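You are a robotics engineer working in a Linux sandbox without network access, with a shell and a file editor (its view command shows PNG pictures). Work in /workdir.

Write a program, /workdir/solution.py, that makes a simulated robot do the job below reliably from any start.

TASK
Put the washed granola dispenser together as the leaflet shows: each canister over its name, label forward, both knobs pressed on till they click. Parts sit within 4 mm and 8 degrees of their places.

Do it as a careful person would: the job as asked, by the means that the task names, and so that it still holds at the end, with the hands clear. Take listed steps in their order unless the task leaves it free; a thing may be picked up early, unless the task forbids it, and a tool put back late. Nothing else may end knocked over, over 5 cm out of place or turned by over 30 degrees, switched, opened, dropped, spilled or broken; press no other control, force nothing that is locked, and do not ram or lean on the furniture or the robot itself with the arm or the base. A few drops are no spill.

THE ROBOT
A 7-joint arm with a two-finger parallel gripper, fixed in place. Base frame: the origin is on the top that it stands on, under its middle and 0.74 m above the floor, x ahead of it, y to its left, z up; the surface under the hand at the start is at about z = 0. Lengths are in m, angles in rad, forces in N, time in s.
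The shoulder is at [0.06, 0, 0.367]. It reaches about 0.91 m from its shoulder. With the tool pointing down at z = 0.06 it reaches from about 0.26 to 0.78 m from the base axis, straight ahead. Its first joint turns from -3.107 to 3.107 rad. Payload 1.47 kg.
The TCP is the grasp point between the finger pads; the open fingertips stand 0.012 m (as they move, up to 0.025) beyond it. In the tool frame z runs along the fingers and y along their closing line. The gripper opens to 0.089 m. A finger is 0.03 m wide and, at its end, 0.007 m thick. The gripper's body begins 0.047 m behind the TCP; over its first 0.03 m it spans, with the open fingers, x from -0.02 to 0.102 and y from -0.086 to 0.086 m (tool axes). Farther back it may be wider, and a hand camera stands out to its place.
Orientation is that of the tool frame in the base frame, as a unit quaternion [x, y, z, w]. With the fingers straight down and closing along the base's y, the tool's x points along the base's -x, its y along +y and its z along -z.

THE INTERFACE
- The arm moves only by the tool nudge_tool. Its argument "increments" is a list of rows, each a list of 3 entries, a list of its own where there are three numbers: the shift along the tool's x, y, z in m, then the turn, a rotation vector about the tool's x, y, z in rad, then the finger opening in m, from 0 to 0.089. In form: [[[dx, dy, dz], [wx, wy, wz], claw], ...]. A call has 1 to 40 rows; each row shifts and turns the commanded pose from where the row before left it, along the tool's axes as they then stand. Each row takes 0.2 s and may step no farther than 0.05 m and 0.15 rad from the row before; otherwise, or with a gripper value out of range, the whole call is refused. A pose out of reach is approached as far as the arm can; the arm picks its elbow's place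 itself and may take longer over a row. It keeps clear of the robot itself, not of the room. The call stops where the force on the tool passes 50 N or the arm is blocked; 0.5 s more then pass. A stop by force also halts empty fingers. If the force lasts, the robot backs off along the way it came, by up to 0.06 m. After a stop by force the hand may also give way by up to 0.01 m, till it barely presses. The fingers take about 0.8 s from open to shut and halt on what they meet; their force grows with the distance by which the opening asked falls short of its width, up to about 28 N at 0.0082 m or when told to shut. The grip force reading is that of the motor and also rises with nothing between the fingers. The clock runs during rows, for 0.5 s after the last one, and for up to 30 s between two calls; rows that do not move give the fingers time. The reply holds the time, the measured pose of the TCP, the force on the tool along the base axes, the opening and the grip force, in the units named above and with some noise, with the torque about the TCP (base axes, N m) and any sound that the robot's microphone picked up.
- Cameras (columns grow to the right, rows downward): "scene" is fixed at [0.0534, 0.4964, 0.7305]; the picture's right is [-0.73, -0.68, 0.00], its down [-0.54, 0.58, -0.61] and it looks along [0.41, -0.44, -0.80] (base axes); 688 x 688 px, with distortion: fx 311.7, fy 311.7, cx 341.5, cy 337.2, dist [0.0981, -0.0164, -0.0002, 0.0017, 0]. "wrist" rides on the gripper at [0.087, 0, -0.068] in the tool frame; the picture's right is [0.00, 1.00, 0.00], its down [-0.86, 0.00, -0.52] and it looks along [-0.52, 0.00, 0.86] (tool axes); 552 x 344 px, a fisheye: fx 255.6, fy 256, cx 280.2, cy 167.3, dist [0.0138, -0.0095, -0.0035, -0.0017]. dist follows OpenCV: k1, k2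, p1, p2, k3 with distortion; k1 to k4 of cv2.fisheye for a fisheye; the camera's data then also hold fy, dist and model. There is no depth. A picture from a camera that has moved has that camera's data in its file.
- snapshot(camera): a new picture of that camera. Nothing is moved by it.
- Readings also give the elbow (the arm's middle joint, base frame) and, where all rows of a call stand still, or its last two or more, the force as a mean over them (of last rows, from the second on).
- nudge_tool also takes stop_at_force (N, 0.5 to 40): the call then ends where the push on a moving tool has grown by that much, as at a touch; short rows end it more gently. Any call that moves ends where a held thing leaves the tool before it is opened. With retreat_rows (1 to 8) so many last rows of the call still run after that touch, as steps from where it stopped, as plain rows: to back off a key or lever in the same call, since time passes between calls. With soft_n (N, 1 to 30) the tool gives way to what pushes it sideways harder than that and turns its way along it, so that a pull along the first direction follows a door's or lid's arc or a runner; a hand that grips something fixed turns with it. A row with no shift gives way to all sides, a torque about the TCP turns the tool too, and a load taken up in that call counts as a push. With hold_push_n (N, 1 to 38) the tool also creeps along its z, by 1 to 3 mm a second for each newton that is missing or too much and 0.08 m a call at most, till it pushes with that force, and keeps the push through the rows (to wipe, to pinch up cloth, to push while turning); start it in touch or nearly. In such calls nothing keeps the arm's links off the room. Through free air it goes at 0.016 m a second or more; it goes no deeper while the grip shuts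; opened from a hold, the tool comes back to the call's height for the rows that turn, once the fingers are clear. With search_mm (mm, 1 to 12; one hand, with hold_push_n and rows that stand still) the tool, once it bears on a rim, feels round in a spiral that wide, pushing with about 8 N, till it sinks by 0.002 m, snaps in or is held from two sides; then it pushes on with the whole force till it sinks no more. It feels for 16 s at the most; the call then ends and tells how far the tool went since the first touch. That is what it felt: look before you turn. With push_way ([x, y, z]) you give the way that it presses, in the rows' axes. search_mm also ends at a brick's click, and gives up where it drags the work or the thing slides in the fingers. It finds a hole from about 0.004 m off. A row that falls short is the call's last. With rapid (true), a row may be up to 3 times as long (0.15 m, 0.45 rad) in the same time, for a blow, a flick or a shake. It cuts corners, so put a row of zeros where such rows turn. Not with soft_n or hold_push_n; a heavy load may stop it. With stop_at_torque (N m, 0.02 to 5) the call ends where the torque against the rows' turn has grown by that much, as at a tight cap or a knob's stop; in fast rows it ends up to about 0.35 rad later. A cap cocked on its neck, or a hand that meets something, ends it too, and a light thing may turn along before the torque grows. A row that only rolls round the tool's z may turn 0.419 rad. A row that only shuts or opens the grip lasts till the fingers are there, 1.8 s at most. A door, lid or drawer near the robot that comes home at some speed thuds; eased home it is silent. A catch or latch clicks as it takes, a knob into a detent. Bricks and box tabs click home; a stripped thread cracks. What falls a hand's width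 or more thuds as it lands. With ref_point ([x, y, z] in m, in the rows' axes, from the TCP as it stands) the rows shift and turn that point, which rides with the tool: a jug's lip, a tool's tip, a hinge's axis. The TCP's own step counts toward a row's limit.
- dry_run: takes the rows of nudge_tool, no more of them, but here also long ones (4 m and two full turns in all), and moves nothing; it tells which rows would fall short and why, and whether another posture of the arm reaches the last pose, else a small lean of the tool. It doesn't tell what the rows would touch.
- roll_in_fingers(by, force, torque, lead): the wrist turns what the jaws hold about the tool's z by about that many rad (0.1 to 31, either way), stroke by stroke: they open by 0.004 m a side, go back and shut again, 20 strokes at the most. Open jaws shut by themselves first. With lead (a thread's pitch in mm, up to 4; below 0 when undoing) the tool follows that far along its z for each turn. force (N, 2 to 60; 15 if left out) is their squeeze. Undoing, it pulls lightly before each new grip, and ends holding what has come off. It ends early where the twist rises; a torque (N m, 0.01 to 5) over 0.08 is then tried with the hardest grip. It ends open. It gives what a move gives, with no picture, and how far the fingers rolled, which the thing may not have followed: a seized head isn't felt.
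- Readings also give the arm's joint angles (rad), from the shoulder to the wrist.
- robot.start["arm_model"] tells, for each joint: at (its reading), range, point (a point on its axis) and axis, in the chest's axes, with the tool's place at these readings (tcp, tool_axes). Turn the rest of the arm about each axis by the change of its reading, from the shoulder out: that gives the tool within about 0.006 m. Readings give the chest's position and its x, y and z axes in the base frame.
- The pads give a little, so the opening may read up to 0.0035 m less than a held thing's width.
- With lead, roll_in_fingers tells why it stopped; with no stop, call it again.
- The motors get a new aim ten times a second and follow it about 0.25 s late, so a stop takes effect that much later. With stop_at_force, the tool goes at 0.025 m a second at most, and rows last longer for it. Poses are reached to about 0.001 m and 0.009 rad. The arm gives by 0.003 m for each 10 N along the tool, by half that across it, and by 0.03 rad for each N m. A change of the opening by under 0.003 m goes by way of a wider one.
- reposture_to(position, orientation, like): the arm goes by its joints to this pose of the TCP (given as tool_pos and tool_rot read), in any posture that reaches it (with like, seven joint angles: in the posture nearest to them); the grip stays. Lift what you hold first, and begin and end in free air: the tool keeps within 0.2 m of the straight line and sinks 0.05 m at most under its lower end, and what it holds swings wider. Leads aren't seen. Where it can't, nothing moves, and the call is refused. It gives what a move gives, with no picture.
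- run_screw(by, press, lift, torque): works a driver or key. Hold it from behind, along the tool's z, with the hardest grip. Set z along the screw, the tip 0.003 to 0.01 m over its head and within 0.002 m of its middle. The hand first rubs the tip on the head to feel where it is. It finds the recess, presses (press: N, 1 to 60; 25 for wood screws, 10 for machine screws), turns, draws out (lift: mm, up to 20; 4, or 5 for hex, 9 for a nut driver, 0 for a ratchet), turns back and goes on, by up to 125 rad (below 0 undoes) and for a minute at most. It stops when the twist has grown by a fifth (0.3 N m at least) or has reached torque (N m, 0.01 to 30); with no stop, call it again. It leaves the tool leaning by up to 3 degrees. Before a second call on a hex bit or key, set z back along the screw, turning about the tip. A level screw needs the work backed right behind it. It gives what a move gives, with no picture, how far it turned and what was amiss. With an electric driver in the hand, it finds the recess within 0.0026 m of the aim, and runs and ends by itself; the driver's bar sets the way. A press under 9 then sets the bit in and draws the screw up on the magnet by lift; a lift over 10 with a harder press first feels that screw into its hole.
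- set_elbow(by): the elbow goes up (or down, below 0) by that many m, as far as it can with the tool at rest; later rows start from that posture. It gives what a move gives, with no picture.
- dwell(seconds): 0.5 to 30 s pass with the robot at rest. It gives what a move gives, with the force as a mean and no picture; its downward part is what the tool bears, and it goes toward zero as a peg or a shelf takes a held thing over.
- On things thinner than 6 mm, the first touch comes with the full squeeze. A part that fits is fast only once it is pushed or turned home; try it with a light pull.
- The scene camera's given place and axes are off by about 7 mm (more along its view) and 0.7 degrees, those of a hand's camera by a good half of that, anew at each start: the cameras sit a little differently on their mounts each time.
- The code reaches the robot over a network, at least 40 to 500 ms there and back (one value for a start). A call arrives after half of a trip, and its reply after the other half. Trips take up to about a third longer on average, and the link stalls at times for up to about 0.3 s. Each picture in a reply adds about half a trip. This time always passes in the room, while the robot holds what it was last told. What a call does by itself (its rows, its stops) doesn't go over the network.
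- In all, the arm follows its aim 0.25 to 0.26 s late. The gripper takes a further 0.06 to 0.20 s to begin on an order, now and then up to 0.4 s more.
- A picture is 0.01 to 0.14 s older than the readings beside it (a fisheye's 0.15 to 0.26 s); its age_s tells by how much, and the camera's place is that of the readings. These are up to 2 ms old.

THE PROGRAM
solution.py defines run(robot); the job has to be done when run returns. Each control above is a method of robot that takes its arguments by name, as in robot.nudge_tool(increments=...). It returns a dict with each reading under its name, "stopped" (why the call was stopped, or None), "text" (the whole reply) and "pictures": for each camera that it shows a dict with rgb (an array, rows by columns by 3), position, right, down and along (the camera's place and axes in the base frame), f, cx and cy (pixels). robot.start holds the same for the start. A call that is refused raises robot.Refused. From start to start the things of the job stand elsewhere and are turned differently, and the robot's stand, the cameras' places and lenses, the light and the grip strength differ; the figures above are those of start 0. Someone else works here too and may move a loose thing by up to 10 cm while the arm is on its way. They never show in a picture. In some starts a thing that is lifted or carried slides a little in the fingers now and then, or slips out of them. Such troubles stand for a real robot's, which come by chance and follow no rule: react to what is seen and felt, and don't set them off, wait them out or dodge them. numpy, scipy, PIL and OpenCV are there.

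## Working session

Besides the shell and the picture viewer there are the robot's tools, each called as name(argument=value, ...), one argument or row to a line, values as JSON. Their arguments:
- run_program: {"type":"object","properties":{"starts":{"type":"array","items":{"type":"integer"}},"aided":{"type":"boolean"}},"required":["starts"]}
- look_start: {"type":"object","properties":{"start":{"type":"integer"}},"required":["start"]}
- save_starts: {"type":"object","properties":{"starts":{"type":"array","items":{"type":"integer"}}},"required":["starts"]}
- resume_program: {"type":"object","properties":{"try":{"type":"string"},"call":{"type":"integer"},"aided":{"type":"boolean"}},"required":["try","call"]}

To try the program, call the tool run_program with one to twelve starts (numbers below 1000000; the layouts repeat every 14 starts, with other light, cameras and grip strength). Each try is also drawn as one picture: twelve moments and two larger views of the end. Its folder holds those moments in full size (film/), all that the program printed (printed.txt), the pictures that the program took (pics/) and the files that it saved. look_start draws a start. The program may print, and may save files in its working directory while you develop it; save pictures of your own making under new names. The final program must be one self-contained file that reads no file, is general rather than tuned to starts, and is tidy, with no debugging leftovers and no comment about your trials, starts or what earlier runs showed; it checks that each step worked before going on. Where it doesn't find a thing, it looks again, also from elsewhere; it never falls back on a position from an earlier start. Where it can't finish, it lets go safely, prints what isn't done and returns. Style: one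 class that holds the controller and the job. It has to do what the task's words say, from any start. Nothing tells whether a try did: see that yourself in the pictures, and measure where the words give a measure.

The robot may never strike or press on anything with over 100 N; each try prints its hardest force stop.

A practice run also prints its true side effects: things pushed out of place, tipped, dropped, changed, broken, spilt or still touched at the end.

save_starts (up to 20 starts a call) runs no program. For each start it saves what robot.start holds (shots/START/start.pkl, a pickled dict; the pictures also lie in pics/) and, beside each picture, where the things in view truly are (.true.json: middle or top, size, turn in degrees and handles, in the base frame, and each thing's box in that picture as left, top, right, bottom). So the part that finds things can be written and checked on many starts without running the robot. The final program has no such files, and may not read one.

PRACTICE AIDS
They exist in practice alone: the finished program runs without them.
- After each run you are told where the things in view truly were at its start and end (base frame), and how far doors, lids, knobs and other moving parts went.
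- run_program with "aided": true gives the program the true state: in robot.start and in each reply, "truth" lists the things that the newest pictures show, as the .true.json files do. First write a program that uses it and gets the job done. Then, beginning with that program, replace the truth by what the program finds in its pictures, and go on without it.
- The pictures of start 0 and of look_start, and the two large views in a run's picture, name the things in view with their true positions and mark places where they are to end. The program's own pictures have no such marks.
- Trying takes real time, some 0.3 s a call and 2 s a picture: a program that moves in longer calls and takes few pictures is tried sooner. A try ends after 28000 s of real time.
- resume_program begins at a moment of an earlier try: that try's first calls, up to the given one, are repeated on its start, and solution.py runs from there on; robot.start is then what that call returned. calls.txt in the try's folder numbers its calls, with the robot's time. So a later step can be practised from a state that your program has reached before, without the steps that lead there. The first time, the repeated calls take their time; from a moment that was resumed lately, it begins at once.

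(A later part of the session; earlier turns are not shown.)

View /workdir/v/sc1.png

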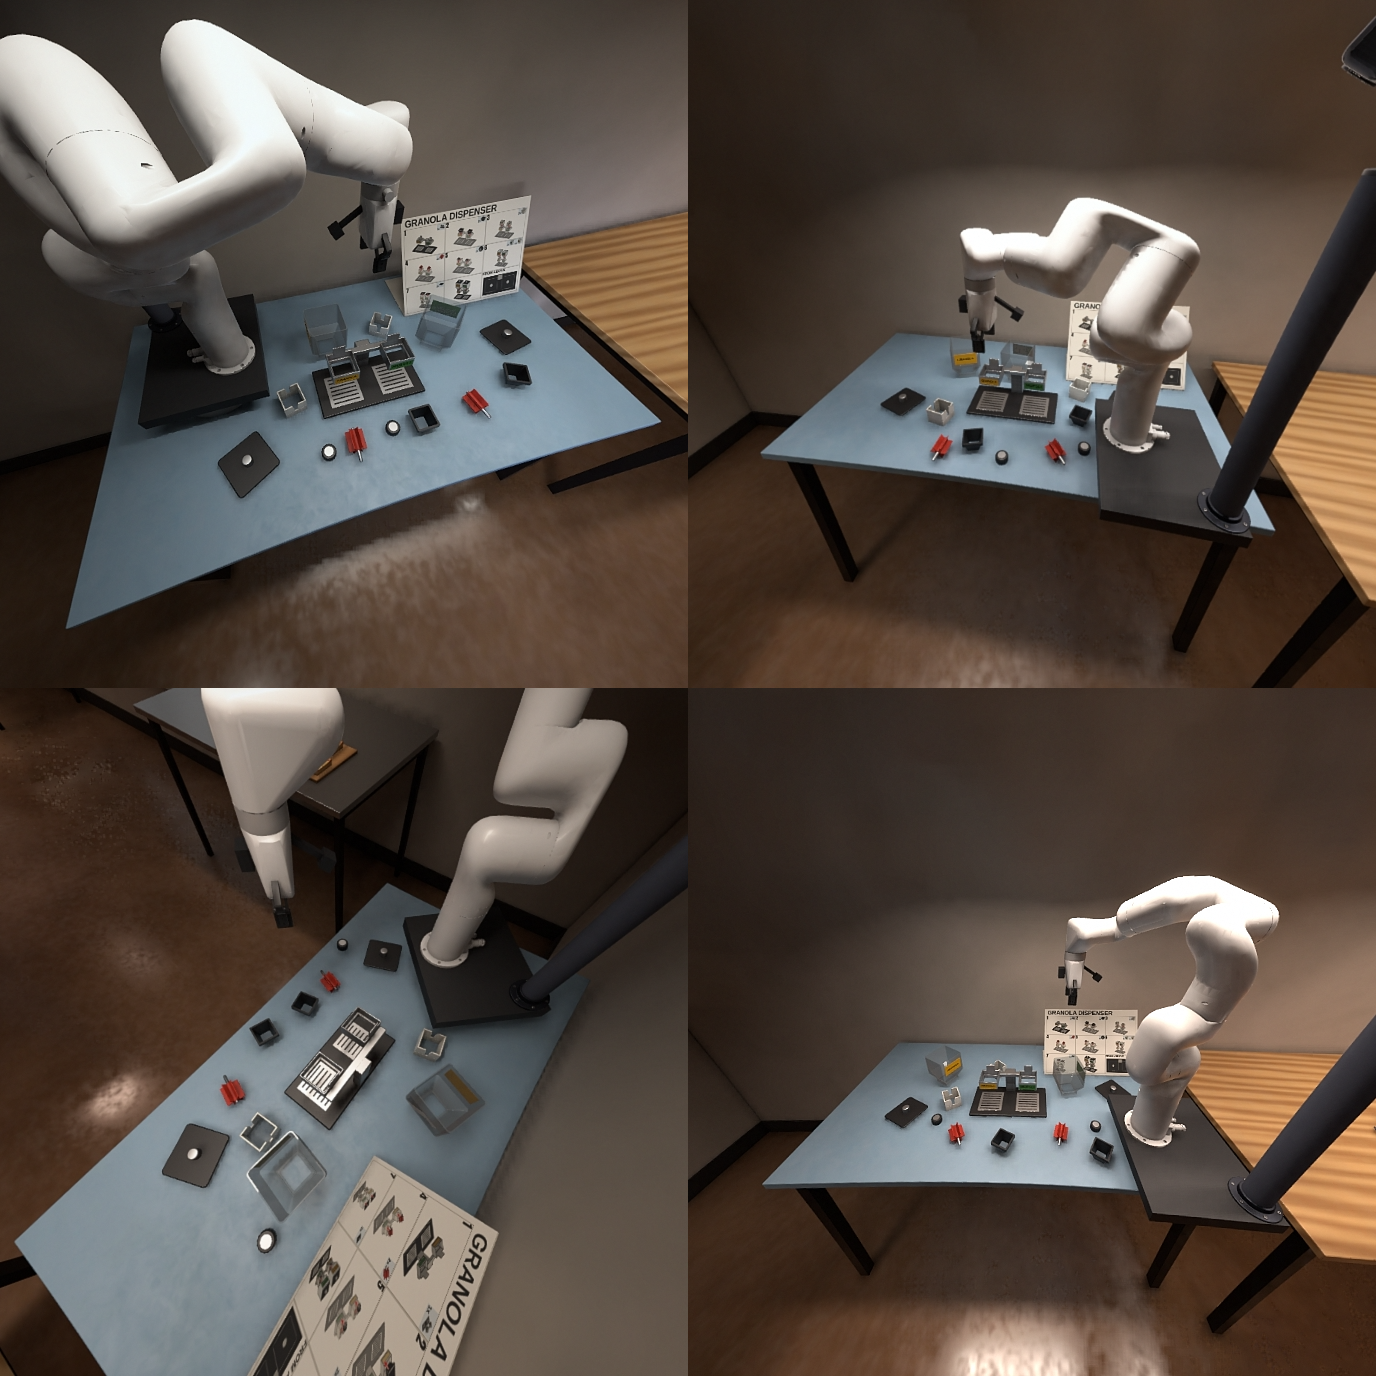

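View /workdir/v/sc2.png

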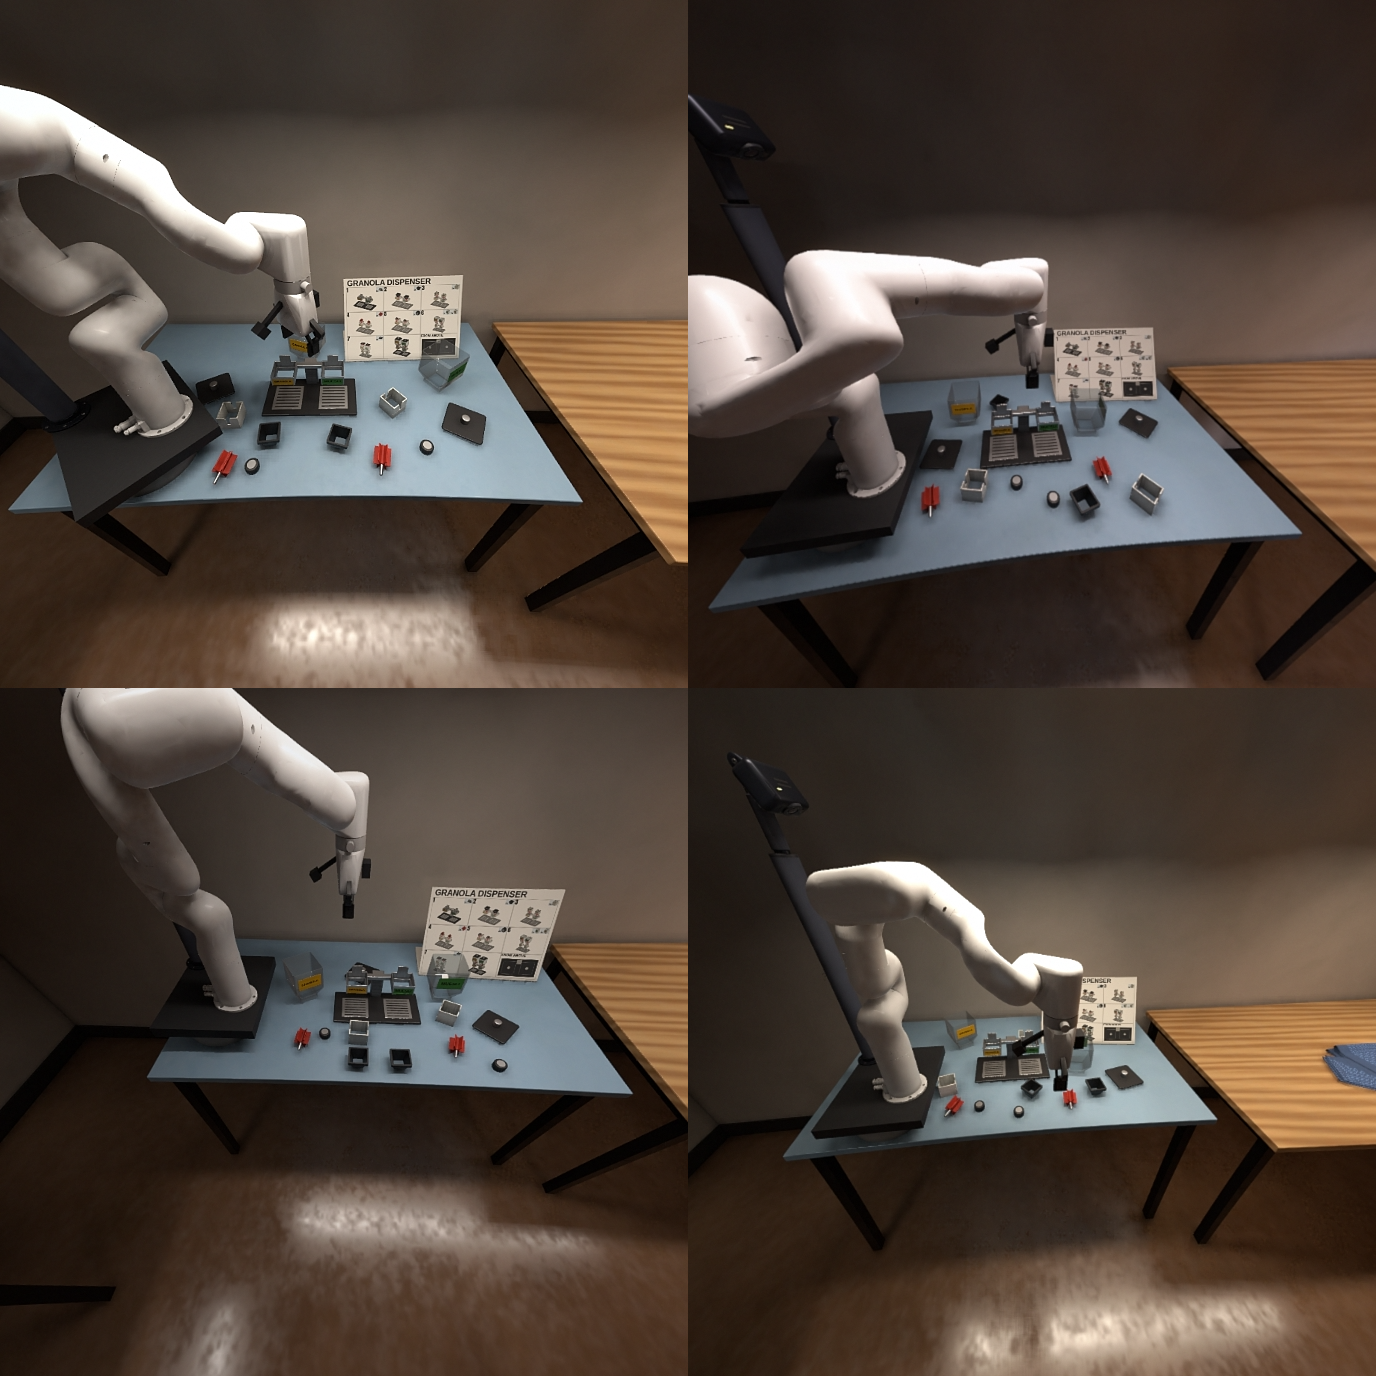

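View /workdir/v/sc3.png

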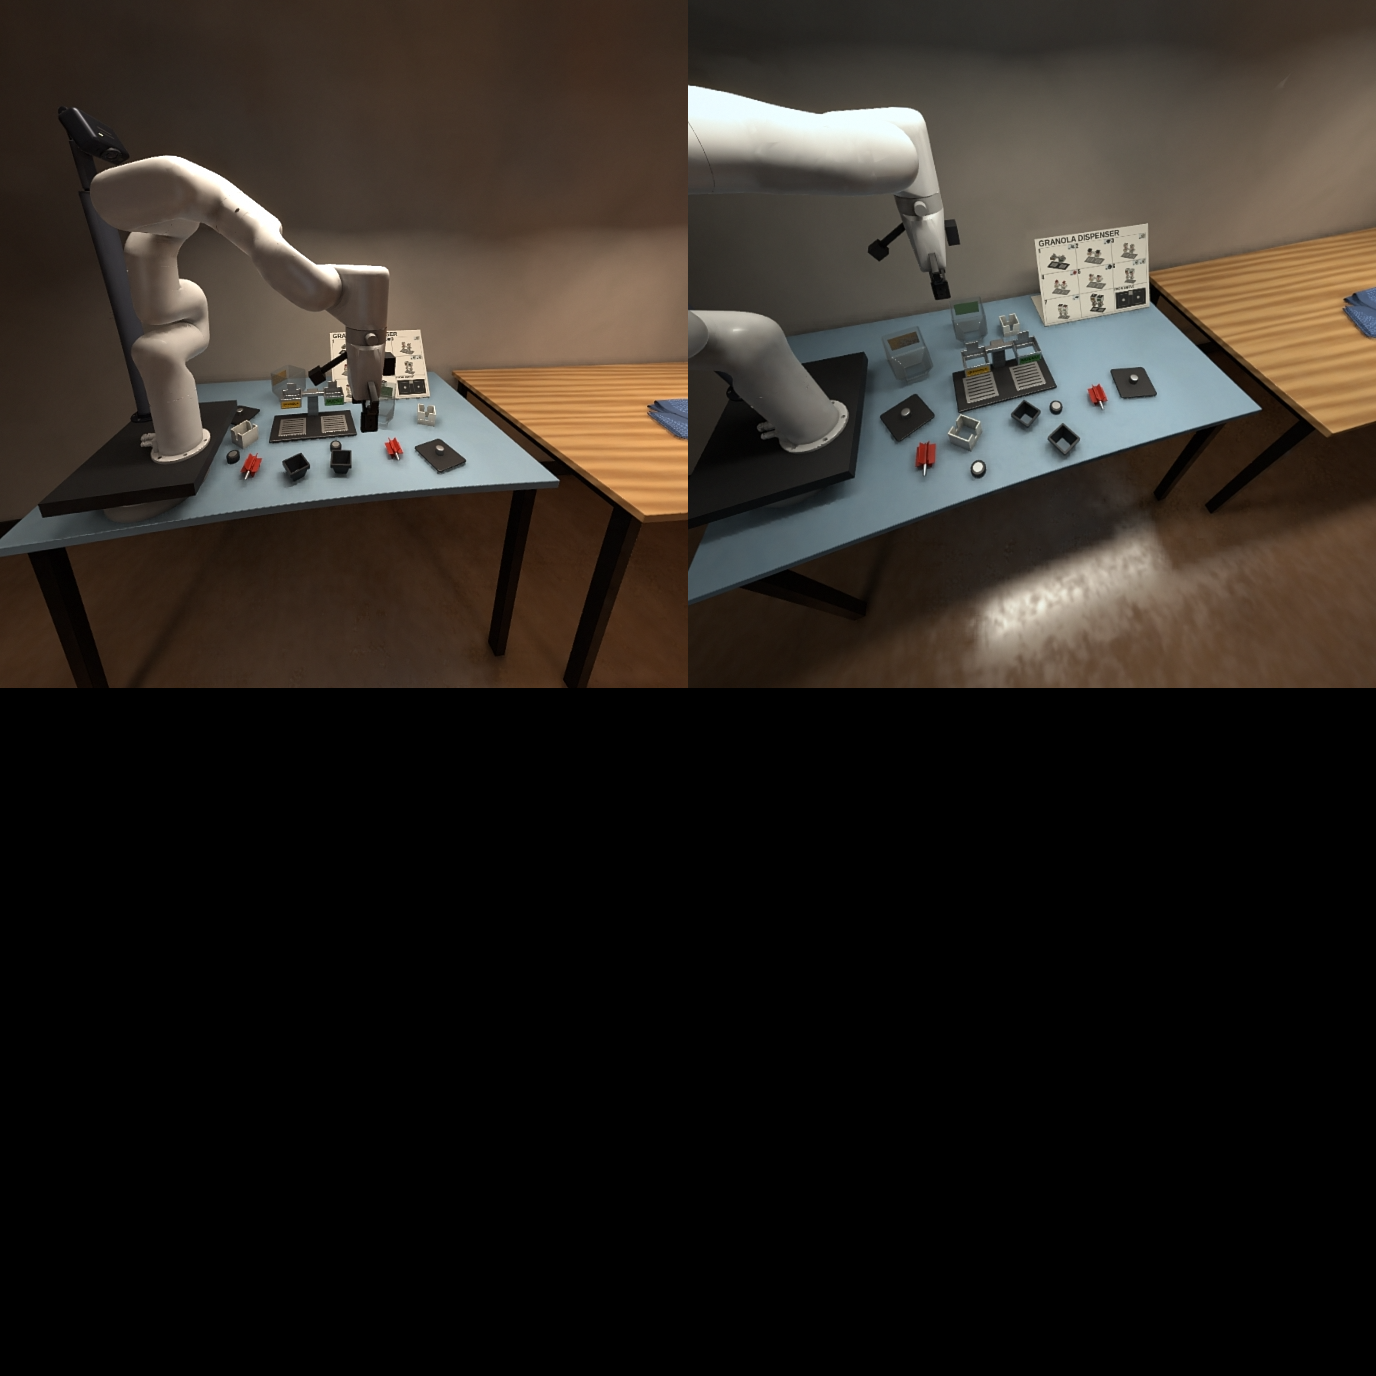

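```bash
cd /workdir; mkdir -p dev; cat > dev/base.py <<'EOF'
import numpy as np, cv2, pickle, json, time
from scipy.spatial.transform import Rotation as Rot
CAM_P=np.array([0.087,0,-0.068])
CAM_R=np.array([[0,1,0],[-0.8556,0,-0.5176],[-0.5176,0,0.8556]]).T  # columns right, down, along in the tool frame
def unit(v):
    v=np.asarray(v,float); return v/np.linalg.norm(v)
def down(yaw,tilt=0.0):
    """tool pointing down, camera looking toward yaw, fingers leaning toward yaw by tilt"""
    R=np.array([[-1,0,0],[0,1,0],[0,0,-1.]])
    return Rot.from_euler('z',yaw).as_matrix()@Rot.from_euler('y',-tilt).as_matrix()@R
class Dev:
    def __init__(s,robot):
        s.r=robot; s.last=robot.start; s.n=0; s.open=s.last['opening']
    @property
    def p(s): return np.array(s.last['tool_pos'])
    @property
    def R(s): return Rot.from_quat(s.last['tool_rot']).as_matrix()
    def rows(s,p,R,op,step=0.04,astep=0.13):
        p0,R0=s.p,s.R
        w=Rot.from_matrix(R0.T@R).as_rotvec(); d=np.asarray(p)-p0
        n=max(1,int(np.ceil(max(np.linalg.norm(d)/step,np.linalg.norm(w)/astep))))
        out=[]
        for i in range(n):
            Ri=R0@Rot.from_rotvec(w*i/n).as_matrix()
            out.append([(Ri.T@d/n).tolist(),(w/n).tolist(),op])
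        return out
    def go(s,p,R=None,op=None,step=0.04,**k):
        if R is None: R=s.R
        if op is not None: s.open=op
        rows=s.rows(p,R,s.open,step)
        for i in range(0,len(rows),40):
            s.last=s.r.nudge_tool(increments=rows[i:i+40],**k)
            if s.last['stopped']: break
        e=np.asarray(p)-s.p
        print('go',np.round(p,4),'err',np.round(e*1000,1),np.round(Rot.from_matrix(s.R.T@R).magnitude(),3),'F',s.last['force'],'op',s.last['opening'],s.last['grasp_force'],'q',s.last['joint angles'],s.last['stopped'],list(s.last.get('pictures',{})))
        return s.last
    def repo(s,p,R,like=None):
        k={} if like is None else dict(like=list(like))
        s.last=s.r.reposture_to(position=[float(x) for x in p],orientation=Rot.from_matrix(R).as_quat().tolist(),**k)
        print('repo',np.round(p,3),s.p,s.last['joint angles'],s.last['stopped'])
    def snap(s,name,cam='wrist'):
        r=s.r.snapshot(camera=cam)
        pic=r['pictures'][cam]
        pickle.dump(dict(pic=pic,tool_pos=r['tool_pos'],tool_rot=r['tool_rot'],truth=r.get('truth')),open(name+'.pkl','wb'))
        return pic
    def cam_to(s,c,R,**k):
        return s.go(np.asarray(c)-R@CAM_P,R,**k)
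EOF
cat > dev/e1.py <<'EOF'
def run(robot):
    d=Dev(robot)
    print([m for m in dir(robot) if not m.startswith('_')])
    print(robot.start.keys())
    for t in robot.start['truth']: print(t)
    d.go(d.p+[0,0,0.08])
    print(d.last['text']); print(d.last.keys())
    R=down(np.pi/2,np.radians(35))
    d.cam_to([0.7,-0.08,0.33],R)
    d.cam_to([0.80,-0.04,0.26],R); d.snap('l0')
    R=down(np.pi/2,np.radians(42))
    for i,(x,z) in enumerate([(0.72,0.23),(0.82,0.23),(0.88,0.23),(0.88,0.14),(0.80,0.14)]):
        d.cam_to([x,0.02 if z>0.2 else -0.01,z],R); d.snap('l%d'%(i+1))
    print(d.last['text'])
EOF
cat dev/base.py dev/e1.py > solution.py
```

```text
(no output)
```

run_program(
  starts=[4],
  aided=true,
)

```text
start 4: the program crashed; ended at 7 s after 4 calls; force stops 0; side effects: none; picture: runs/003_start4/film.png
truly, at the start (base frame, m): black spout middle [0.494, -0.277, 0.019], turned 1.0 degrees; wheel housing middle [0.187, -0.136, 0.025], turned 12.0 degrees; paddle wheel middle [0.316, -0.289, 0.02], turned -3.0 degrees; granola canister middle [0.321, 0.022, 0.068], turned -91.0 degrees; canister lid middle [0.064, -0.251, 0.016], turned 27.0 degrees; black spout middle [0.789, -0.229, 0.019], turned -116.0 degrees; wheel housing middle [0.504, 0.042, 0.025], turned -35.0 degrees; paddle wheel middle [0.649, -0.277, 0.02], turned 11.0 degrees; muesli canister middle [0.648, -0.044, 0.068], turned 138.0 degrees; canister lid middle [0.86, -0.097, 0.016], turned 12.0 degrees; ribbed knob middle [0.248, -0.285, 0.011], turned 141.0 degrees; ribbed knob middle [0.416, -0.274, 0.011], turned 138.0 degrees; dispenser stand middle [0.4, -0.129, 0.08], turned 0.0 degrees; leaflet middle [0.816, 0.163, 0.133], turned -1.0 degrees
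truly, at the end (base frame, m): black spout middle [0.494, -0.277, 0.019], turned 1.0 degrees; wheel housing middle [0.187, -0.136, 0.025], turned 12.0 degrees; paddle wheel middle [0.316, -0.289, 0.02], turned -3.0 degrees; granola canister middle [0.321, 0.022, 0.068], turned -91.0 degrees; canister lid middle [0.064, -0.251, 0.016], turned 27.0 degrees; black spout middle [0.789, -0.229, 0.019], turned -116.0 degrees; wheel housing middle [0.504, 0.042, 0.025], turned -35.0 degrees; paddle wheel middle [0.649, -0.277, 0.02], turned 11.0 degrees; muesli canister middle [0.648, -0.044, 0.068], turned 138.0 degrees; canister lid middle [0.86, -0.097, 0.016], turned 12.0 degrees; ribbed knob middle [0.248, -0.285, 0.011], turned 141.0 degrees; ribbed knob middle [0.416, -0.274, 0.011], turned 138.0 degrees; leaflet middle [0.816, 0.163, 0.133], turned -1.0 degrees; dispenser stand middle [0.4, -0.129, 0.08], turned 0.0 degrees
4, 0.135], 'yaw': 138.0, 'tilt': 0, 'foot_top_z': [0.0, 0.135]}
{'name': 'canister lid', 'centre': [0.86, -0.097, 0.016], 'size': [0.104, 0.104, 0.031], 'yaw': 12.0, 'tilt': 0, 'foot_top_z': [0.0, 0.031]}
{'name': 'ribbed knob', 'centre': [0.248, -0.285, 0.011], 'size': [0.036, 0.036, 0.021], 'yaw': 141.0, 'tilt': 0, 'foot_top_z': [0.0, 0.021]}
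{'name': 'ribbed knob', 'centre': [0.416, -0.274, 0.011], 'size': [0.036, 0.036, 0.021], 'yaw': 138.0, 'tilt': 0, 'foot_top_z': [0.0, 0.021]}
{'name': 'dispenser stand', 'centre': [0.4, -0.129, 0.08], 'size': [0.29, 0.147, 0.159], 'yaw': 0.0, 'tilt': 0, 'foot_top_z': [0.0, 0.159]}
{'name': 'leaflet', 'centre': [0.816, 0.163, 0.133], 'size': [0.42, 0.193, 0.265], 'yaw': -1.0, 'tilt': 0, 'foot_top_z': [0.0, 0.265]}
go [0.4592 0.0571 0.3695] err [ 0.3 -0.2 -0.9] 0.002 F [0.0, -0.1, -0.2] op 0.0889 0.1 q [1.454, -0.625, -1.054, 2.143, -0.545, 1.37, -2.527] None []
t: 1.7
tool_pos: [0.4589, 0.0573, 0.3704]
tool_rot: [0.0, 1.0, 0.0, 0.001]
force: [0.0, -0.1, -0.2]
ft_torque: [-0.06, -0.01, 0.0]
opening: 0.0889
grasp_force: 0.1
joint angles: [1.454, -0.625, -1.054, 2.143, -0.545, 1.37, -2.527]
elbow: [0.0918, -0.1556, 0.6211]
joints allow a turn about the tool's z of: [5.934, -1.047]
chest position: [-0.0001, -0.0001, 0.367]
chest axes: [[1.0, 0.0, 0.0], [0.0, 1.0, 0.0], [0.0, 0.0, 1.0]]
dict_keys(['stopped', 'text', 't', 'tool_pos', 'tool_rot', 'force', 'ft_torque', 'opening', 'grasp_force', 'joint angles', 'elbow', "joints allow a turn about the tool's z of", 'chest position', 'chest axes', 'truth', 'pictures'])
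go [0.7    0.0303 0.3242] err [118.5 -12.8 -21.6] 0.814 F [-0.5, 0.4, -0.3] op 0.0889 0.0 q [2.231, -1.841, -0.829, 1.84, -1.543, 2.033, -3.061] None []
go [0.8    0.0703 0.2542] err [218.7  27.3 -90.7] 0.814 F [-0.5, 0.1, -1.1] op 0.0889 0.0 q [2.231, -1.843, -0.831, 1.841, -1.543, 2.032, -3.063] None []
Traceback (most recent call last):
  File "solution.py", line 57, in run
    d.cam_to([0.80,-0.04,0.26],R); d.snap('l0')
                                   ~~~~~~^^^^^^
  File "solution.py", line 44, in snap
    pickle.dump(dict(pic=pic,tool_pos=r['tool_pos'],tool_rot=r['tool_rot'],truth=r.get('truth')),open(name+'.pkl','wb'))
                                      ~^^^^^^^^^^^^
KeyError: 'tool_pos'
```

```bash
cd /workdir; cat >> dev/base.py <<'EOF'
from scipy.optimize import least_squares
class Arm:
    def __init__(s,start):
        m=start['arm_model']; s.at=np.array(m['at']); s.lim=np.array(m['range'])
        C=np.array(start['chest axes']).T; c=np.array(start['chest position'])
        s.pt=np.array(m['point'])@C.T+c; s.ax=np.array(m['axis'])@C.T; s.ax/=np.linalg.norm(s.ax,axis=1)[:,None]
        s.tcp=C@np.array(m['tcp'])+c; s.R0=C@np.array(m['tool_axes']).T
    def fk(s,q):
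        Rs=Rot.from_rotvec(s.ax*(np.asarray(q)-s.at)[:,None]).as_matrix()
        R=np.eye(3); t=np.zeros(3); P=[];A=[]
        for i in range(7):
            P.append(R@s.pt[i]+t); A.append(R@s.ax[i])
            t=t+R@(s.pt[i]-Rs[i]@s.pt[i]); R=R@Rs[i]
        return R@s.tcp+t,R@s.R0,np.array(P),np.array(A)
    def ik1(s,p,R,q,n=60):
        q=np.array(q,float)
        for it in range(n):
            pp,RR,P,A=s.fk(q)
            e=np.r_[p-pp,0.3*Rot.from_matrix(R@RR.T).as_rotvec()]
            J=np.vstack([np.cross(A,pp-P).T,0.3*A.T])
            Ji=J.T@np.linalg.inv(J@J.T+1e-4*np.eye(6))
            mid=s.lim.mean(1); u=(q-mid)/(np.diff(s.lim)[:,0]/2)
            g=-0.1*u**7; g[2]-=0.1*q[2]
            dq=Ji@e+(np.eye(7)-Ji@J)@g*(it<n-10)
            dq*=min(1,0.3/np.abs(dq).max())
            q=np.clip(q+dq,s.lim[:,0]+0.05,s.lim[:,1]-0.05)
        return q,np.linalg.norm(e)
    def ik(s,p,R):
        az=np.arctan2(p[1],p[0]-0.06); best=[]
        for q7 in (-2,0,2):
            q,e=s.ik1(np.array(p),R,[az,0,0,1.6,0,1.2,q7])
            u=(q-s.lim.mean(1))/(np.diff(s.lim)[:,0]/2)
            best.append((e*1000+(u**6).sum()+0.2*q[2]**2,q,e))
        b=min(best,key=lambda x:x[0]); return b[1],b[2]
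def _jump(s,p,R):
    if not hasattr(s,'arm'): s.arm=Arm(s.r.start)
    q,e=s.arm.ik(p,R); print('ik',np.round(q,2),round(e,4))
    try: s.repo(p,R,[float(x) for x in q])
    except s.r.Refused as x: print('refused',x)
Dev.jump=_jump
def _snap(s,name,cam='wrist'):
    r=s.r.snapshot(camera=cam); pic=r['pictures'][cam]
    pickle.dump(dict(pic=pic,tool_pos=s.last['tool_pos'],tool_rot=s.last['tool_rot'],opening=s.last['opening'],truth=r.get('truth')),open(name+'.pkl','wb'))
    return pic
Dev.snap=_snap
EOF
cat > dev/e1.py <<'EOF'
def run(robot):
    d=Dev(robot)
    d.go(d.p+[0,0,0.08])
    R=down(np.pi/2,np.radians(35))
    d.jump(np.array([0.7,-0.08,0.36])-R@CAM_P,R)
    d.cam_to([0.80,-0.06,0.26],R); d.snap('l0')
    R=down(np.pi/2,np.radians(42))
    for i,(x,z) in enumerate([(0.69,0.25),(0.80,0.23),(0.90,0.23),(0.90,0.14),(0.80,0.14)]):
        d.cam_to([x,0.02 if z>0.2 else -0.02,z],R); d.snap('l%d'%(i+1))
    print(d.last['text'])
EOF
cat dev/base.py dev/e1.py > solution.py
```

```text
(no output)
```

run_program(
  starts=[4],
)

```text
start 4: the program ran to its end; ended at 16 s after 14 calls; force stops 0; side effects: none; picture: runs/004_start4/film.png
truly, at the start (base frame, m): black spout middle [0.494, -0.277, 0.019], turned 1.0 degrees; wheel housing middle [0.187, -0.136, 0.025], turned 12.0 degrees; paddle wheel middle [0.316, -0.289, 0.02], turned -3.0 degrees; granola canister middle [0.321, 0.022, 0.068], turned -91.0 degrees; canister lid middle [0.064, -0.251, 0.016], turned 27.0 degrees; black spout middle [0.789, -0.229, 0.019], turned -116.0 degrees; wheel housing middle [0.504, 0.042, 0.025], turned -35.0 degrees; paddle wheel middle [0.649, -0.277, 0.02], turned 11.0 degrees; muesli canister middle [0.648, -0.044, 0.068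], turned 138.0 degrees; canister lid middle [0.86, -0.097, 0.016], turned 12.0 degrees; ribbed knob middle [0.248, -0.285, 0.011], turned 141.0 degrees; ribbed knob middle [0.416, -0.274, 0.011], turned 138.0 degrees; dispenser stand middle [0.4, -0.129, 0.08], turned 0.0 degrees; leaflet middle [0.816, 0.163, 0.133], turned -1.0 degrees
truly, at the end (base frame, m): black spout middle [0.494, -0.277, 0.019], turned 1.0 degrees; wheel housing middle [0.187, -0.136, 0.025], turned 12.0 degrees; paddle wheel middle [0.316, -0.289, 0.02], turned -3.0 degrees; granola canister middle [0.321, 0.022, 0.068], turned -91.0 degrees; canister lid middle [0.064, -0.251, 0.016], turned 27.0 degrees; black spout middle [0.789, -0.229, 0.019], turned -116.0 degrees; wheel housing middle [0.504, 0.042, 0.025], turned -35.0 degrees; paddle wheel middle [0.649, -0.277, 0.02], turned 11.0 degrees; muesli canister middle [0.648, -0.044, 0.068], turned 138.0 degrees; canister lid middle [0.86, -0.097, 0.016], turned 12.0 degrees; ribbed knob middle [0.248, -0.285, 0.011], turned 141.0 degrees; ribbed knob middle [0.416, -0.274, 0.011], turned 138.0 degrees; leaflet middle [0.816, 0.163, 0.133], turned -1.0 degrees
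go [0.4592 0.0571 0.3695] err [ 0.3 -0.3 -0.9] 0.002 F [0.0, -0.1, -0.2] op 0.0889 0.1 q [1.454, -0.625, -1.054, 2.143, -0.545, 1.37, -2.527] None []
ik [-0.16  0.67 -0.01  1.11  0.61  1.49  1.31] 0.0
repo [0.7   0.03  0.354] [0.6996 0.0305 0.3541] [-0.152, 0.665, -0.024, 1.121, 0.616, 1.491, 1.307] None
go [0.8    0.0503 0.2542] err [ 34.5   6.9 -32.9] 0.004 F [-0.4, -0.3, -0.1] op 0.0889 0.0 q [-0.201, 1.182, 0.274, 0.442, 0.353, 1.587, 1.478] None []
go [0.69   0.1302 0.2577] err [ 0.7 -1.5 -0.4] 0.006 F [0.4, -0.2, 0.2] op 0.0889 0.1 q [-0.305, 0.703, 0.4, 1.442, 0.546, 1.098, 1.312] None []
go [0.8    0.1302 0.2377] err [19.7 -1.5 -2.6] 0.008 F [-0.2, -0.1, -0.1] op 0.0889 0.1 q [-0.157, 1.306, 0.56, 0.45, 0.192, 1.433, 1.543] None []
go [0.9    0.1302 0.2377] err [119.3  -1.7  -2.2] 0.008 F [0.1, 0.2, 0.4] op 0.0889 0.1 q [-0.15, 1.318, 0.56, 0.424, 0.19, 1.443, 1.545] None []
go [0.9    0.0902 0.1477] err [119.5 -41.1 -91.7] 0.008 F [-0.5, 0.5, 0.9] op 0.0889 0.1 q [-0.147, 1.326, 0.562, 0.408, 0.187, 1.45, 1.545] None []
go [0.8    0.0902 0.1477] err [ 16.7 -32.9 -72.2] 0.005 F [0.0, -0.1, -0.4] op 0.0889 0.1 q [-0.143, 1.381, 0.564, 0.356, 0.178, 1.452, 1.529] None []
t: 15.7
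tool_pos: [0.7833, 0.1231, 0.2199]
tool_rot: [-0.66, 0.661, 0.251, 0.253]
force: [0.0, -0.1, -0.4]
ft_torque: [0.01, 0.02, -0.02]
opening: 0.0889
grasp_force: 0.1
joint angles: [-0.143, 1.381, 0.564, 0.356, 0.178, 1.452, 1.529]
elbow: [0.3583, -0.0151, 0.3792]
out of reach, approached as far as the arm can: row 1 (row 1: the arm is stretched; short by 0.012 m and 0.0 rad)
joints allow a turn about the tool's z of: [1.571, -4.712]
chest position: [-0.0001, -0.0001, 0.367]
chest axes: [[1.0, 0.0, 0.0], [0.0, 1.0, 0.0], [0.0, 0.0, 1.0]]
```

```bash
cd /workdir; ls -R runs/004_start4 | head -60; cat > dev/show.py <<'EOF'
import sys,pickle,numpy as np,cv2
from PIL import Image
def mont(ims,out,cols=2,scale=1.0):
    ims=[cv2.resize(i,None,fx=scale,fy=scale,interpolation=cv2.INTER_CUBIC) if scale!=1 else i for i in ims]
    h=max(i.shape[0] for i in ims); w=max(i.shape[1] for i in ims)
    rows=(len(ims)+cols-1)//cols
    W=np.zeros((rows*h,cols*w,3),np.uint8)
    for k,i in enumerate(ims): W[(k//cols)*h:(k//cols)*h+i.shape[0],(k%cols)*w:(k%cols)*w+i.shape[1]]=i
    Image.fromarray(W).save(out)
if __name__=='__main__':
    out,cols,scale=sys.argv[1],int(sys.argv[2]),float(sys.argv[3])
    ims=[]
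    for f in sys.argv[4:]:
        im=pickle.load(open(f,'rb'))['pic']['rgb'] if f.endswith('pkl') else np.array(Image.open(f).convert('RGB'))
        if im.shape[0]==344: im=im[::-1,::-1].copy()
        ims.append(im)
    mont(ims,out,cols,scale)
EOF
python3 dev/show.py v/a.png 2 1.7 runs/004_start4/l[0125].pkl
```

```text
runs/004_start4:
calls.txt
film
film.png
l0.pkl
l1.pkl
l2.pkl
l3.pkl
l4.pkl
l5.pkl
pics
printed.txt
solution.py

runs/004_start4/film:
00_0s.png
01_0s.png
02_7s.png
03_7s.png
04_7s.png
05_7s.png
06_12s.png
07_12s.png
08_12s.png
09_12s.png
10_16s.png
11_16s.png

runs/004_start4/pics:
000_scene.json
000_scene.png
000_wrist.json
000_wrist.png
005_wrist.json
005_wrist.png
007_wrist.json
007_wrist.png
010_wrist.json
010_wrist.png
012_wrist.json
012_wrist.png
014_wrist.json
014_wrist.png
016_wrist.json
016_wrist.png
```

View /workdir/v/a.png

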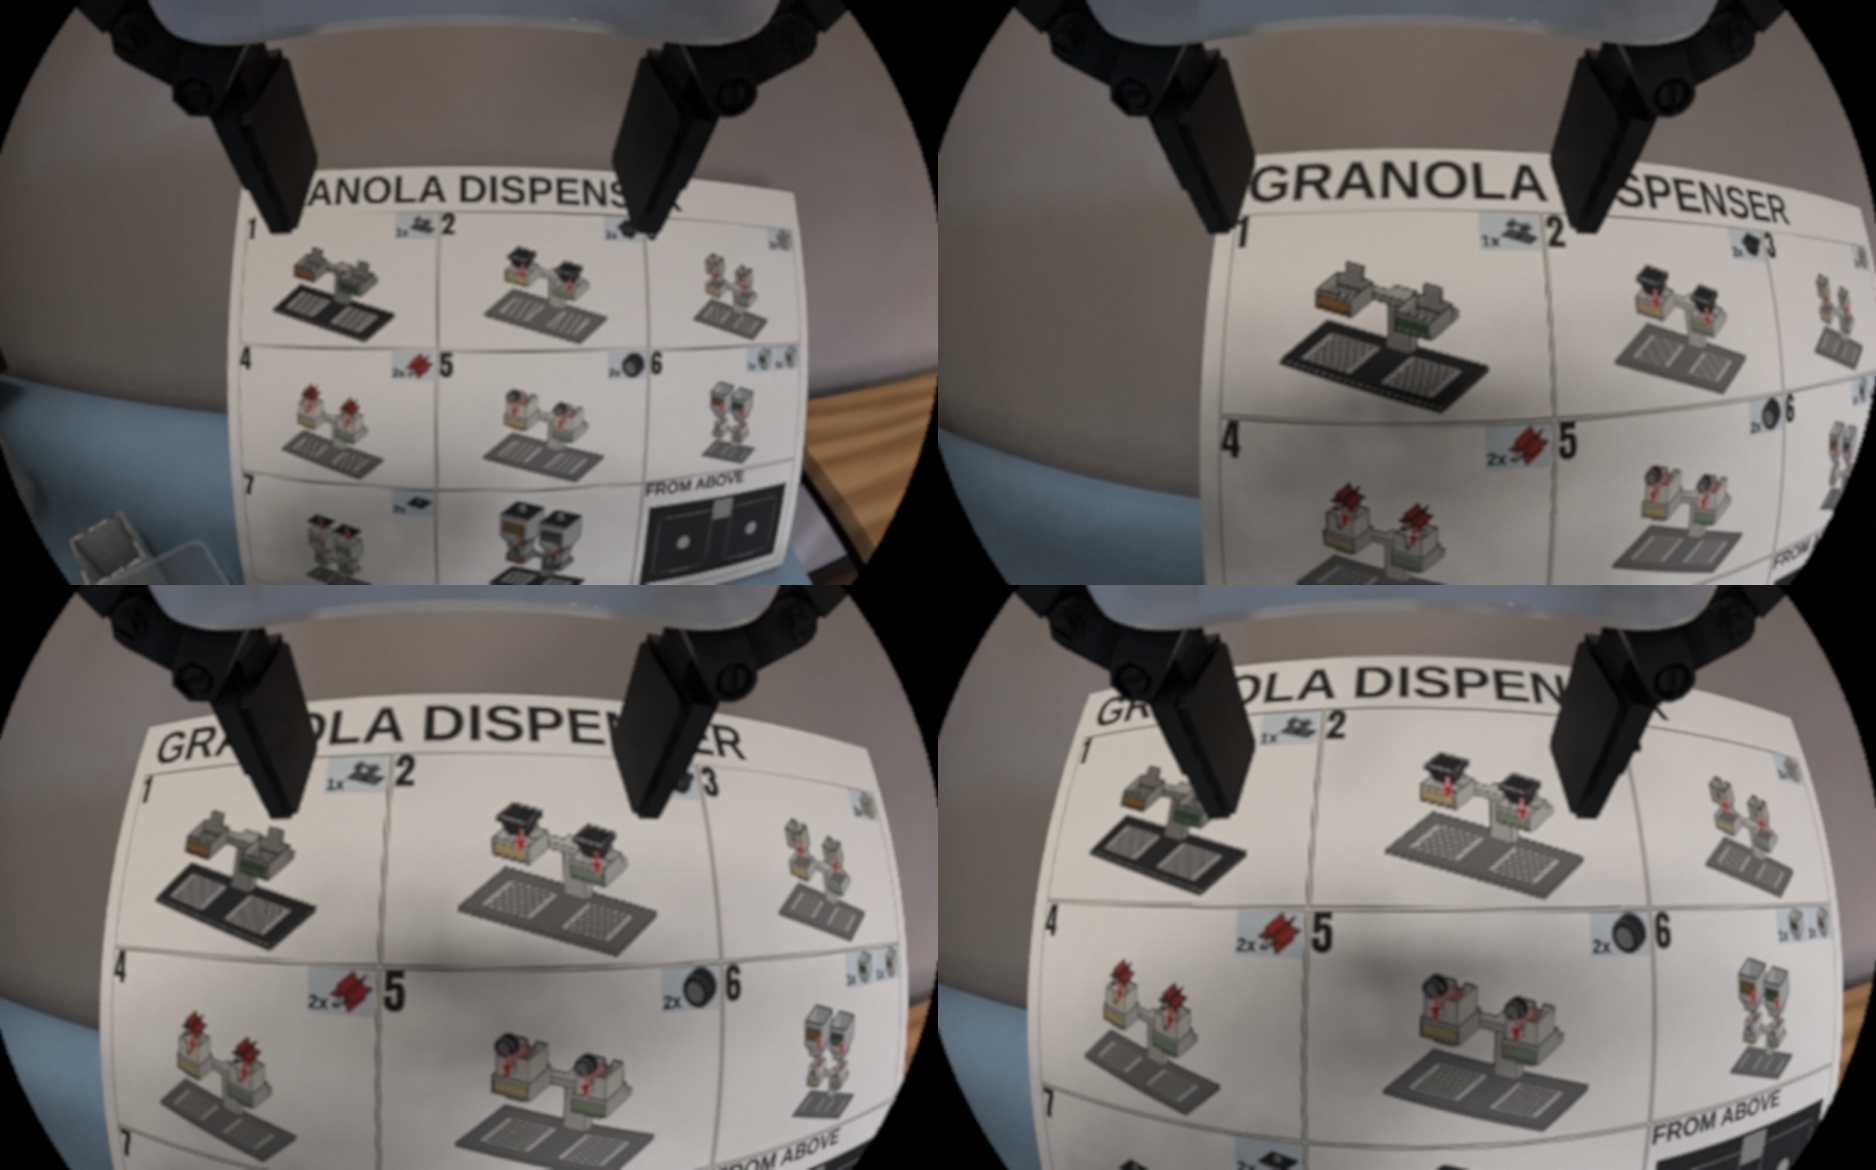

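```bash
cd /workdir; cat > dev/e2.py <<'EOF'
def run(robot):
    d=Dev(robot)
    d.go(d.p+[0,0,0.05])
    def view(name,tgt,yaw,pitch,dist,off=0.15):
        R=down(np.radians(yaw),np.radians(pitch-31.2))
        ray=R@CAM_R@unit([0,-off,1])
        c=np.array(tgt)-ray*dist; p=c-R@CAM_P
        if d.p[2]<0.27: d.go([d.p[0],d.p[1],0.27])
        d.jump([p[0],p[1],max(p[2],0.27)],R)
        d.go(p,R); d.last=robot.dwell(seconds=0.5); d.snap(name)
    L=[0.4-0.068,-0.129,0.125]; Rr=[0.4+0.068,-0.129,0.125]
    view('s0',[0.4,-0.129,0.12],90,0,0.25)
    view('s1',Rr,90,0,0.16)
    view('s2',Rr,90,40,0.17)
    view('s3',Rr,90,75,0.19)
    view('s4',Rr,180,60,0.18)
    view('s5',Rr,135,45,0.18)
    view('s6',Rr,-90,40,0.19)
    view('s7',[0.4,-0.129,0.09],90,70,0.28)
    for n,t in (('sp',[0.494,-0.277,0.02]),('wh',[0.649,-0.277,0.02]),('kn',[0.416,-0.274,0.011])):
        view(n+'0',t,90,0,0.15)
        view(n+'1',t,90,55,0.16)
        view(n+'2',t,180,55,0.17)
    t=[0.504,0.042,0.025]
    view('ho0',t,-90,0,0.17)
    view('ho1',t,-125,45,0.19)
    view('ho2',t,-80,45,0.19)
    t=[0.648,-0.044,0.08]
    view('ca0',t,138-180,0,0.22)
    view('ca1',t,138-90,50,0.22)
    view('ca2',t,-132,45,0.22)
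EOF
cat dev/base.py dev/e2.py > solution.py
```

```text
(no output)
```

run_program(
  starts=[4],
  aided=true,
)

```text
start 4: the program ran to its end; ended at 163 s after 115 calls; force stops 2, the hardest at 50 N; side effects: none; picture: runs/005_start4/film.png
truly, at the start (base frame, m): black spout middle [0.494, -0.277, 0.019], turned 1.0 degrees; wheel housing middle [0.187, -0.136, 0.025], turned 12.0 degrees; paddle wheel middle [0.316, -0.289, 0.02], turned -3.0 degrees; granola canister middle [0.321, 0.022, 0.068], turned -91.0 degrees; canister lid middle [0.064, -0.251, 0.016], turned 27.0 degrees; black spout middle [0.789, -0.229, 0.019], turned -116.0 degrees; wheel housing middle [0.504, 0.042, 0.025], turned -35.0 degrees; paddle wheel middle [0.649, -0.277, 0.02], turned 11.0 degrees; muesli canister middle [0.648, -0.044, 0.068], turned 138.0 degrees; canister lid middle [0.86, -0.097, 0.016], turned 12.0 degrees; ribbed knob middle [0.248, -0.285, 0.011], turned 141.0 degrees; ribbed knob middle [0.416, -0.274, 0.011], turned 138.0 degrees; dispenser stand middle [0.4, -0.129, 0.08], turned 0.0 degrees; leaflet middle [0.816, 0.163, 0.133], turned -1.0 degrees
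truly, at the end (base frame, m): black spout middle [0.494, -0.277, 0.019], turned 1.0 degrees; wheel housing middle [0.187, -0.136, 0.025], turned 12.0 degrees; paddle wheel middle [0.316, -0.289, 0.02], turned -3.0 degrees; granola canister middle [0.321, 0.022, 0.068], turned -91.0 degrees; canister lid middle [0.064, -0.251, 0.016], turned 27.0 degrees; black spout middle [0.789, -0.229, 0.019], turned -116.0 degrees; wheel housing middle [0.504, 0.042, 0.025], turned -35.0 degrees; paddle wheel middle [0.649, -0.277, 0.02], turned 11.0 degrees; muesli canister middle [0.661, -0.035, 0.068], turned 137.0 degrees; canister lid middle [0.86, -0.097, 0.016], turned 12.0 degrees; ribbed knob middle [0.248, -0.285, 0.011], turned 141.0 degrees; ribbed knob middle [0.416, -0.274, 0.011], turned 138.0 degrees; leaflet middle [0.816, 0.163, 0.133], turned -1.0 degrees; dispenser stand middle [0.4, -0.128, 0.08], turned 0.0 degrees
1.15 -2.17] 0.0
repo [ 0.504 -0.022  0.27 ] [ 0.5037 -0.0223  0.2699] [-0.384, 0.094, 0.096, 2.143, 0.569, 1.14, -2.164] None
go [ 0.504  -0.0225  0.0899] err [-0.5  1.1 -2.9] 0.009 F [0.6, 0.2, 5.0] op 0.0889 0.0 q [-0.291, 0.478, 0.049, 2.187, 0.75, 0.771, -2.443] None []
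go [ 0.5044 -0.0237  0.27  ] err [-0.4  0.8  1.6] 0.012 F [-0.1, 0.6, -0.1] op 0.0889 0.0 q [-0.3, 0.103, 0.007, 2.135, 0.572, 1.147, -2.168] None []
ik [ 0.19  0.14  0.    2.02 -0.18  1.16 -0.68] 0.0
repo [0.511 0.052 0.27 ] [0.5111 0.0522 0.2705] [0.173, 0.136, 0.021, 2.023, -0.187, 1.161, -0.675] None
go [0.511  0.052  0.1326] err [-0.1  0.2  1.6] 0.006 F [-0.3, 0.3, 0.6] op 0.0889 0.1 q [0.169, 0.389, 0.01, 2.129, -0.239, 0.815, -0.599] None []
go [0.5106 0.0519 0.27  ] err [ 1.9 -0.5 -0.4] 0.0 F [0.2, 0.4, 0.6] op 0.0889 0.0 q [0.164, 0.134, 0.033, 2.026, -0.185, 1.166, -0.674] None []
ik [ 0.22 -0.    0.    2.23 -0.3   0.95 -1.34] 0.0
repo [0.502 0.054 0.27 ] [0.5014 0.0543 0.2698] [0.157, -0.005, 0.068, 2.231, -0.297, 0.948, -1.346] None
go [0.5019 0.054  0.1326] err [ 1.  -0.6  0.7] 0.003 F [0.3, -0.9, 0.1] op 0.0889 0.1 q [0.213, 0.284, -0.019, 2.323, -0.435, 0.586, -1.18] None []
go [0.5    0.0551 0.27  ] err [-0.4  0.1 -1. ] 0.006 F [0.6, 0.8, -0.6] op 0.0889 0.1 q [0.202, -0.005, 0.026, 2.225, -0.295, 0.96, -1.337] None []
ik [-0.36  1.04  0.32  0.68  0.01  1.84 -2.53] 0.0469
refused it found no way there; nothing moved
go [ 0.7015 -0.0921  0.1943] err [ 23.3 -16.   -8.2] 0.118 F [-0.1, -0.1, 1.1] op 0.0889 0.0 q [-0.236, 1.285, 0.087, 0.36, 0.159, 1.885, -2.503] None []
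go [ 0.6783 -0.0759  0.27  ] err [ 1.9 -1.1 56.3] 0.0 F [0.4, -0.5, 0.2] op 0.0889 0.0 q [-0.253, 1.199, 0.14, 0.487, 0.115, 1.843, -2.496] None []
ik [-0.21  0.27 -0.01  1.93  0.4   0.82  1.83] 0.0
repo [ 0.62  -0.075  0.27 ] [ 0.6198 -0.0747  0.2697] [-0.159, 0.265, -0.066, 1.936, 0.422, 0.817, 1.808] None
go [ 0.6203 -0.0747  0.2086] err [ 0.8 -0.5  0.3] 0.006 F [-0.4, 0.2, -0.2] op 0.0889 0.0 q [-0.216, 0.365, 0.009, 1.979, 0.456, 0.684, 1.754] None []
go [ 0.6195 -0.0741  0.27  ] err [-0.5  0.2 -0.2] 0.003 F [0.4, 1.1, 0.2] op 0.0889 0.1 q [-0.204, 0.269, -0.017, 1.927, 0.4, 0.826, 1.827] None []
ik [ 0.03  0.68  0.    1.23 -0.18  1.4  -0.76] 0.0
repo [ 0.668 -0.022  0.27 ] [ 0.6681 -0.0221  0.2697] [0.012, 0.677, 0.026, 1.23, -0.192, 1.407, -0.754] None
go [ 0.6681 -0.0217  0.2117] err [-0.1 -1.6 -2.3] 0.004 F [-0.3, 0.4, 1.1] op 0.0889 0.1 q [0.012, 0.721, 0.026, 1.319, -0.199, 1.276, -0.728] None []
```

```bash
cd /workdir; grep -v "None \[\]" runs/005_start4/printed.txt | grep -v "^ik\|^repo" | cut -c1-260; python3 dev/show.py v/a.png 2 1.6 runs/005_start4/s[0-7].pkl
```

```text
go [ 0.494  -0.2155  0.0651] err [ -0.8   1.4 -27.4] 0.014 F [-0.6, -0.9, 2.4] op 0.0889 0.0 q [-0.257, 0.473, -0.086, 2.224, -1.093, 0.529, 2.236] stopped in row 6: the force on the tool passed its limit at 50 N (the readings are from after the stop); the com
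refused it found no way there; nothing moved
go [ 0.416  -0.2125  0.0561] err [ -4.3  10.8 -26.4] 0.025 F [-0.2, 0.2, 0.5] op 0.0889 0.0 q [-0.396, 0.374, -0.047, 2.429, -1.408, 0.473, 2.482] stopped in row 6: the force on the tool passed its limit at 50 N (the readings are from after the stop); the comm
refused it found no way there; nothing moved
```

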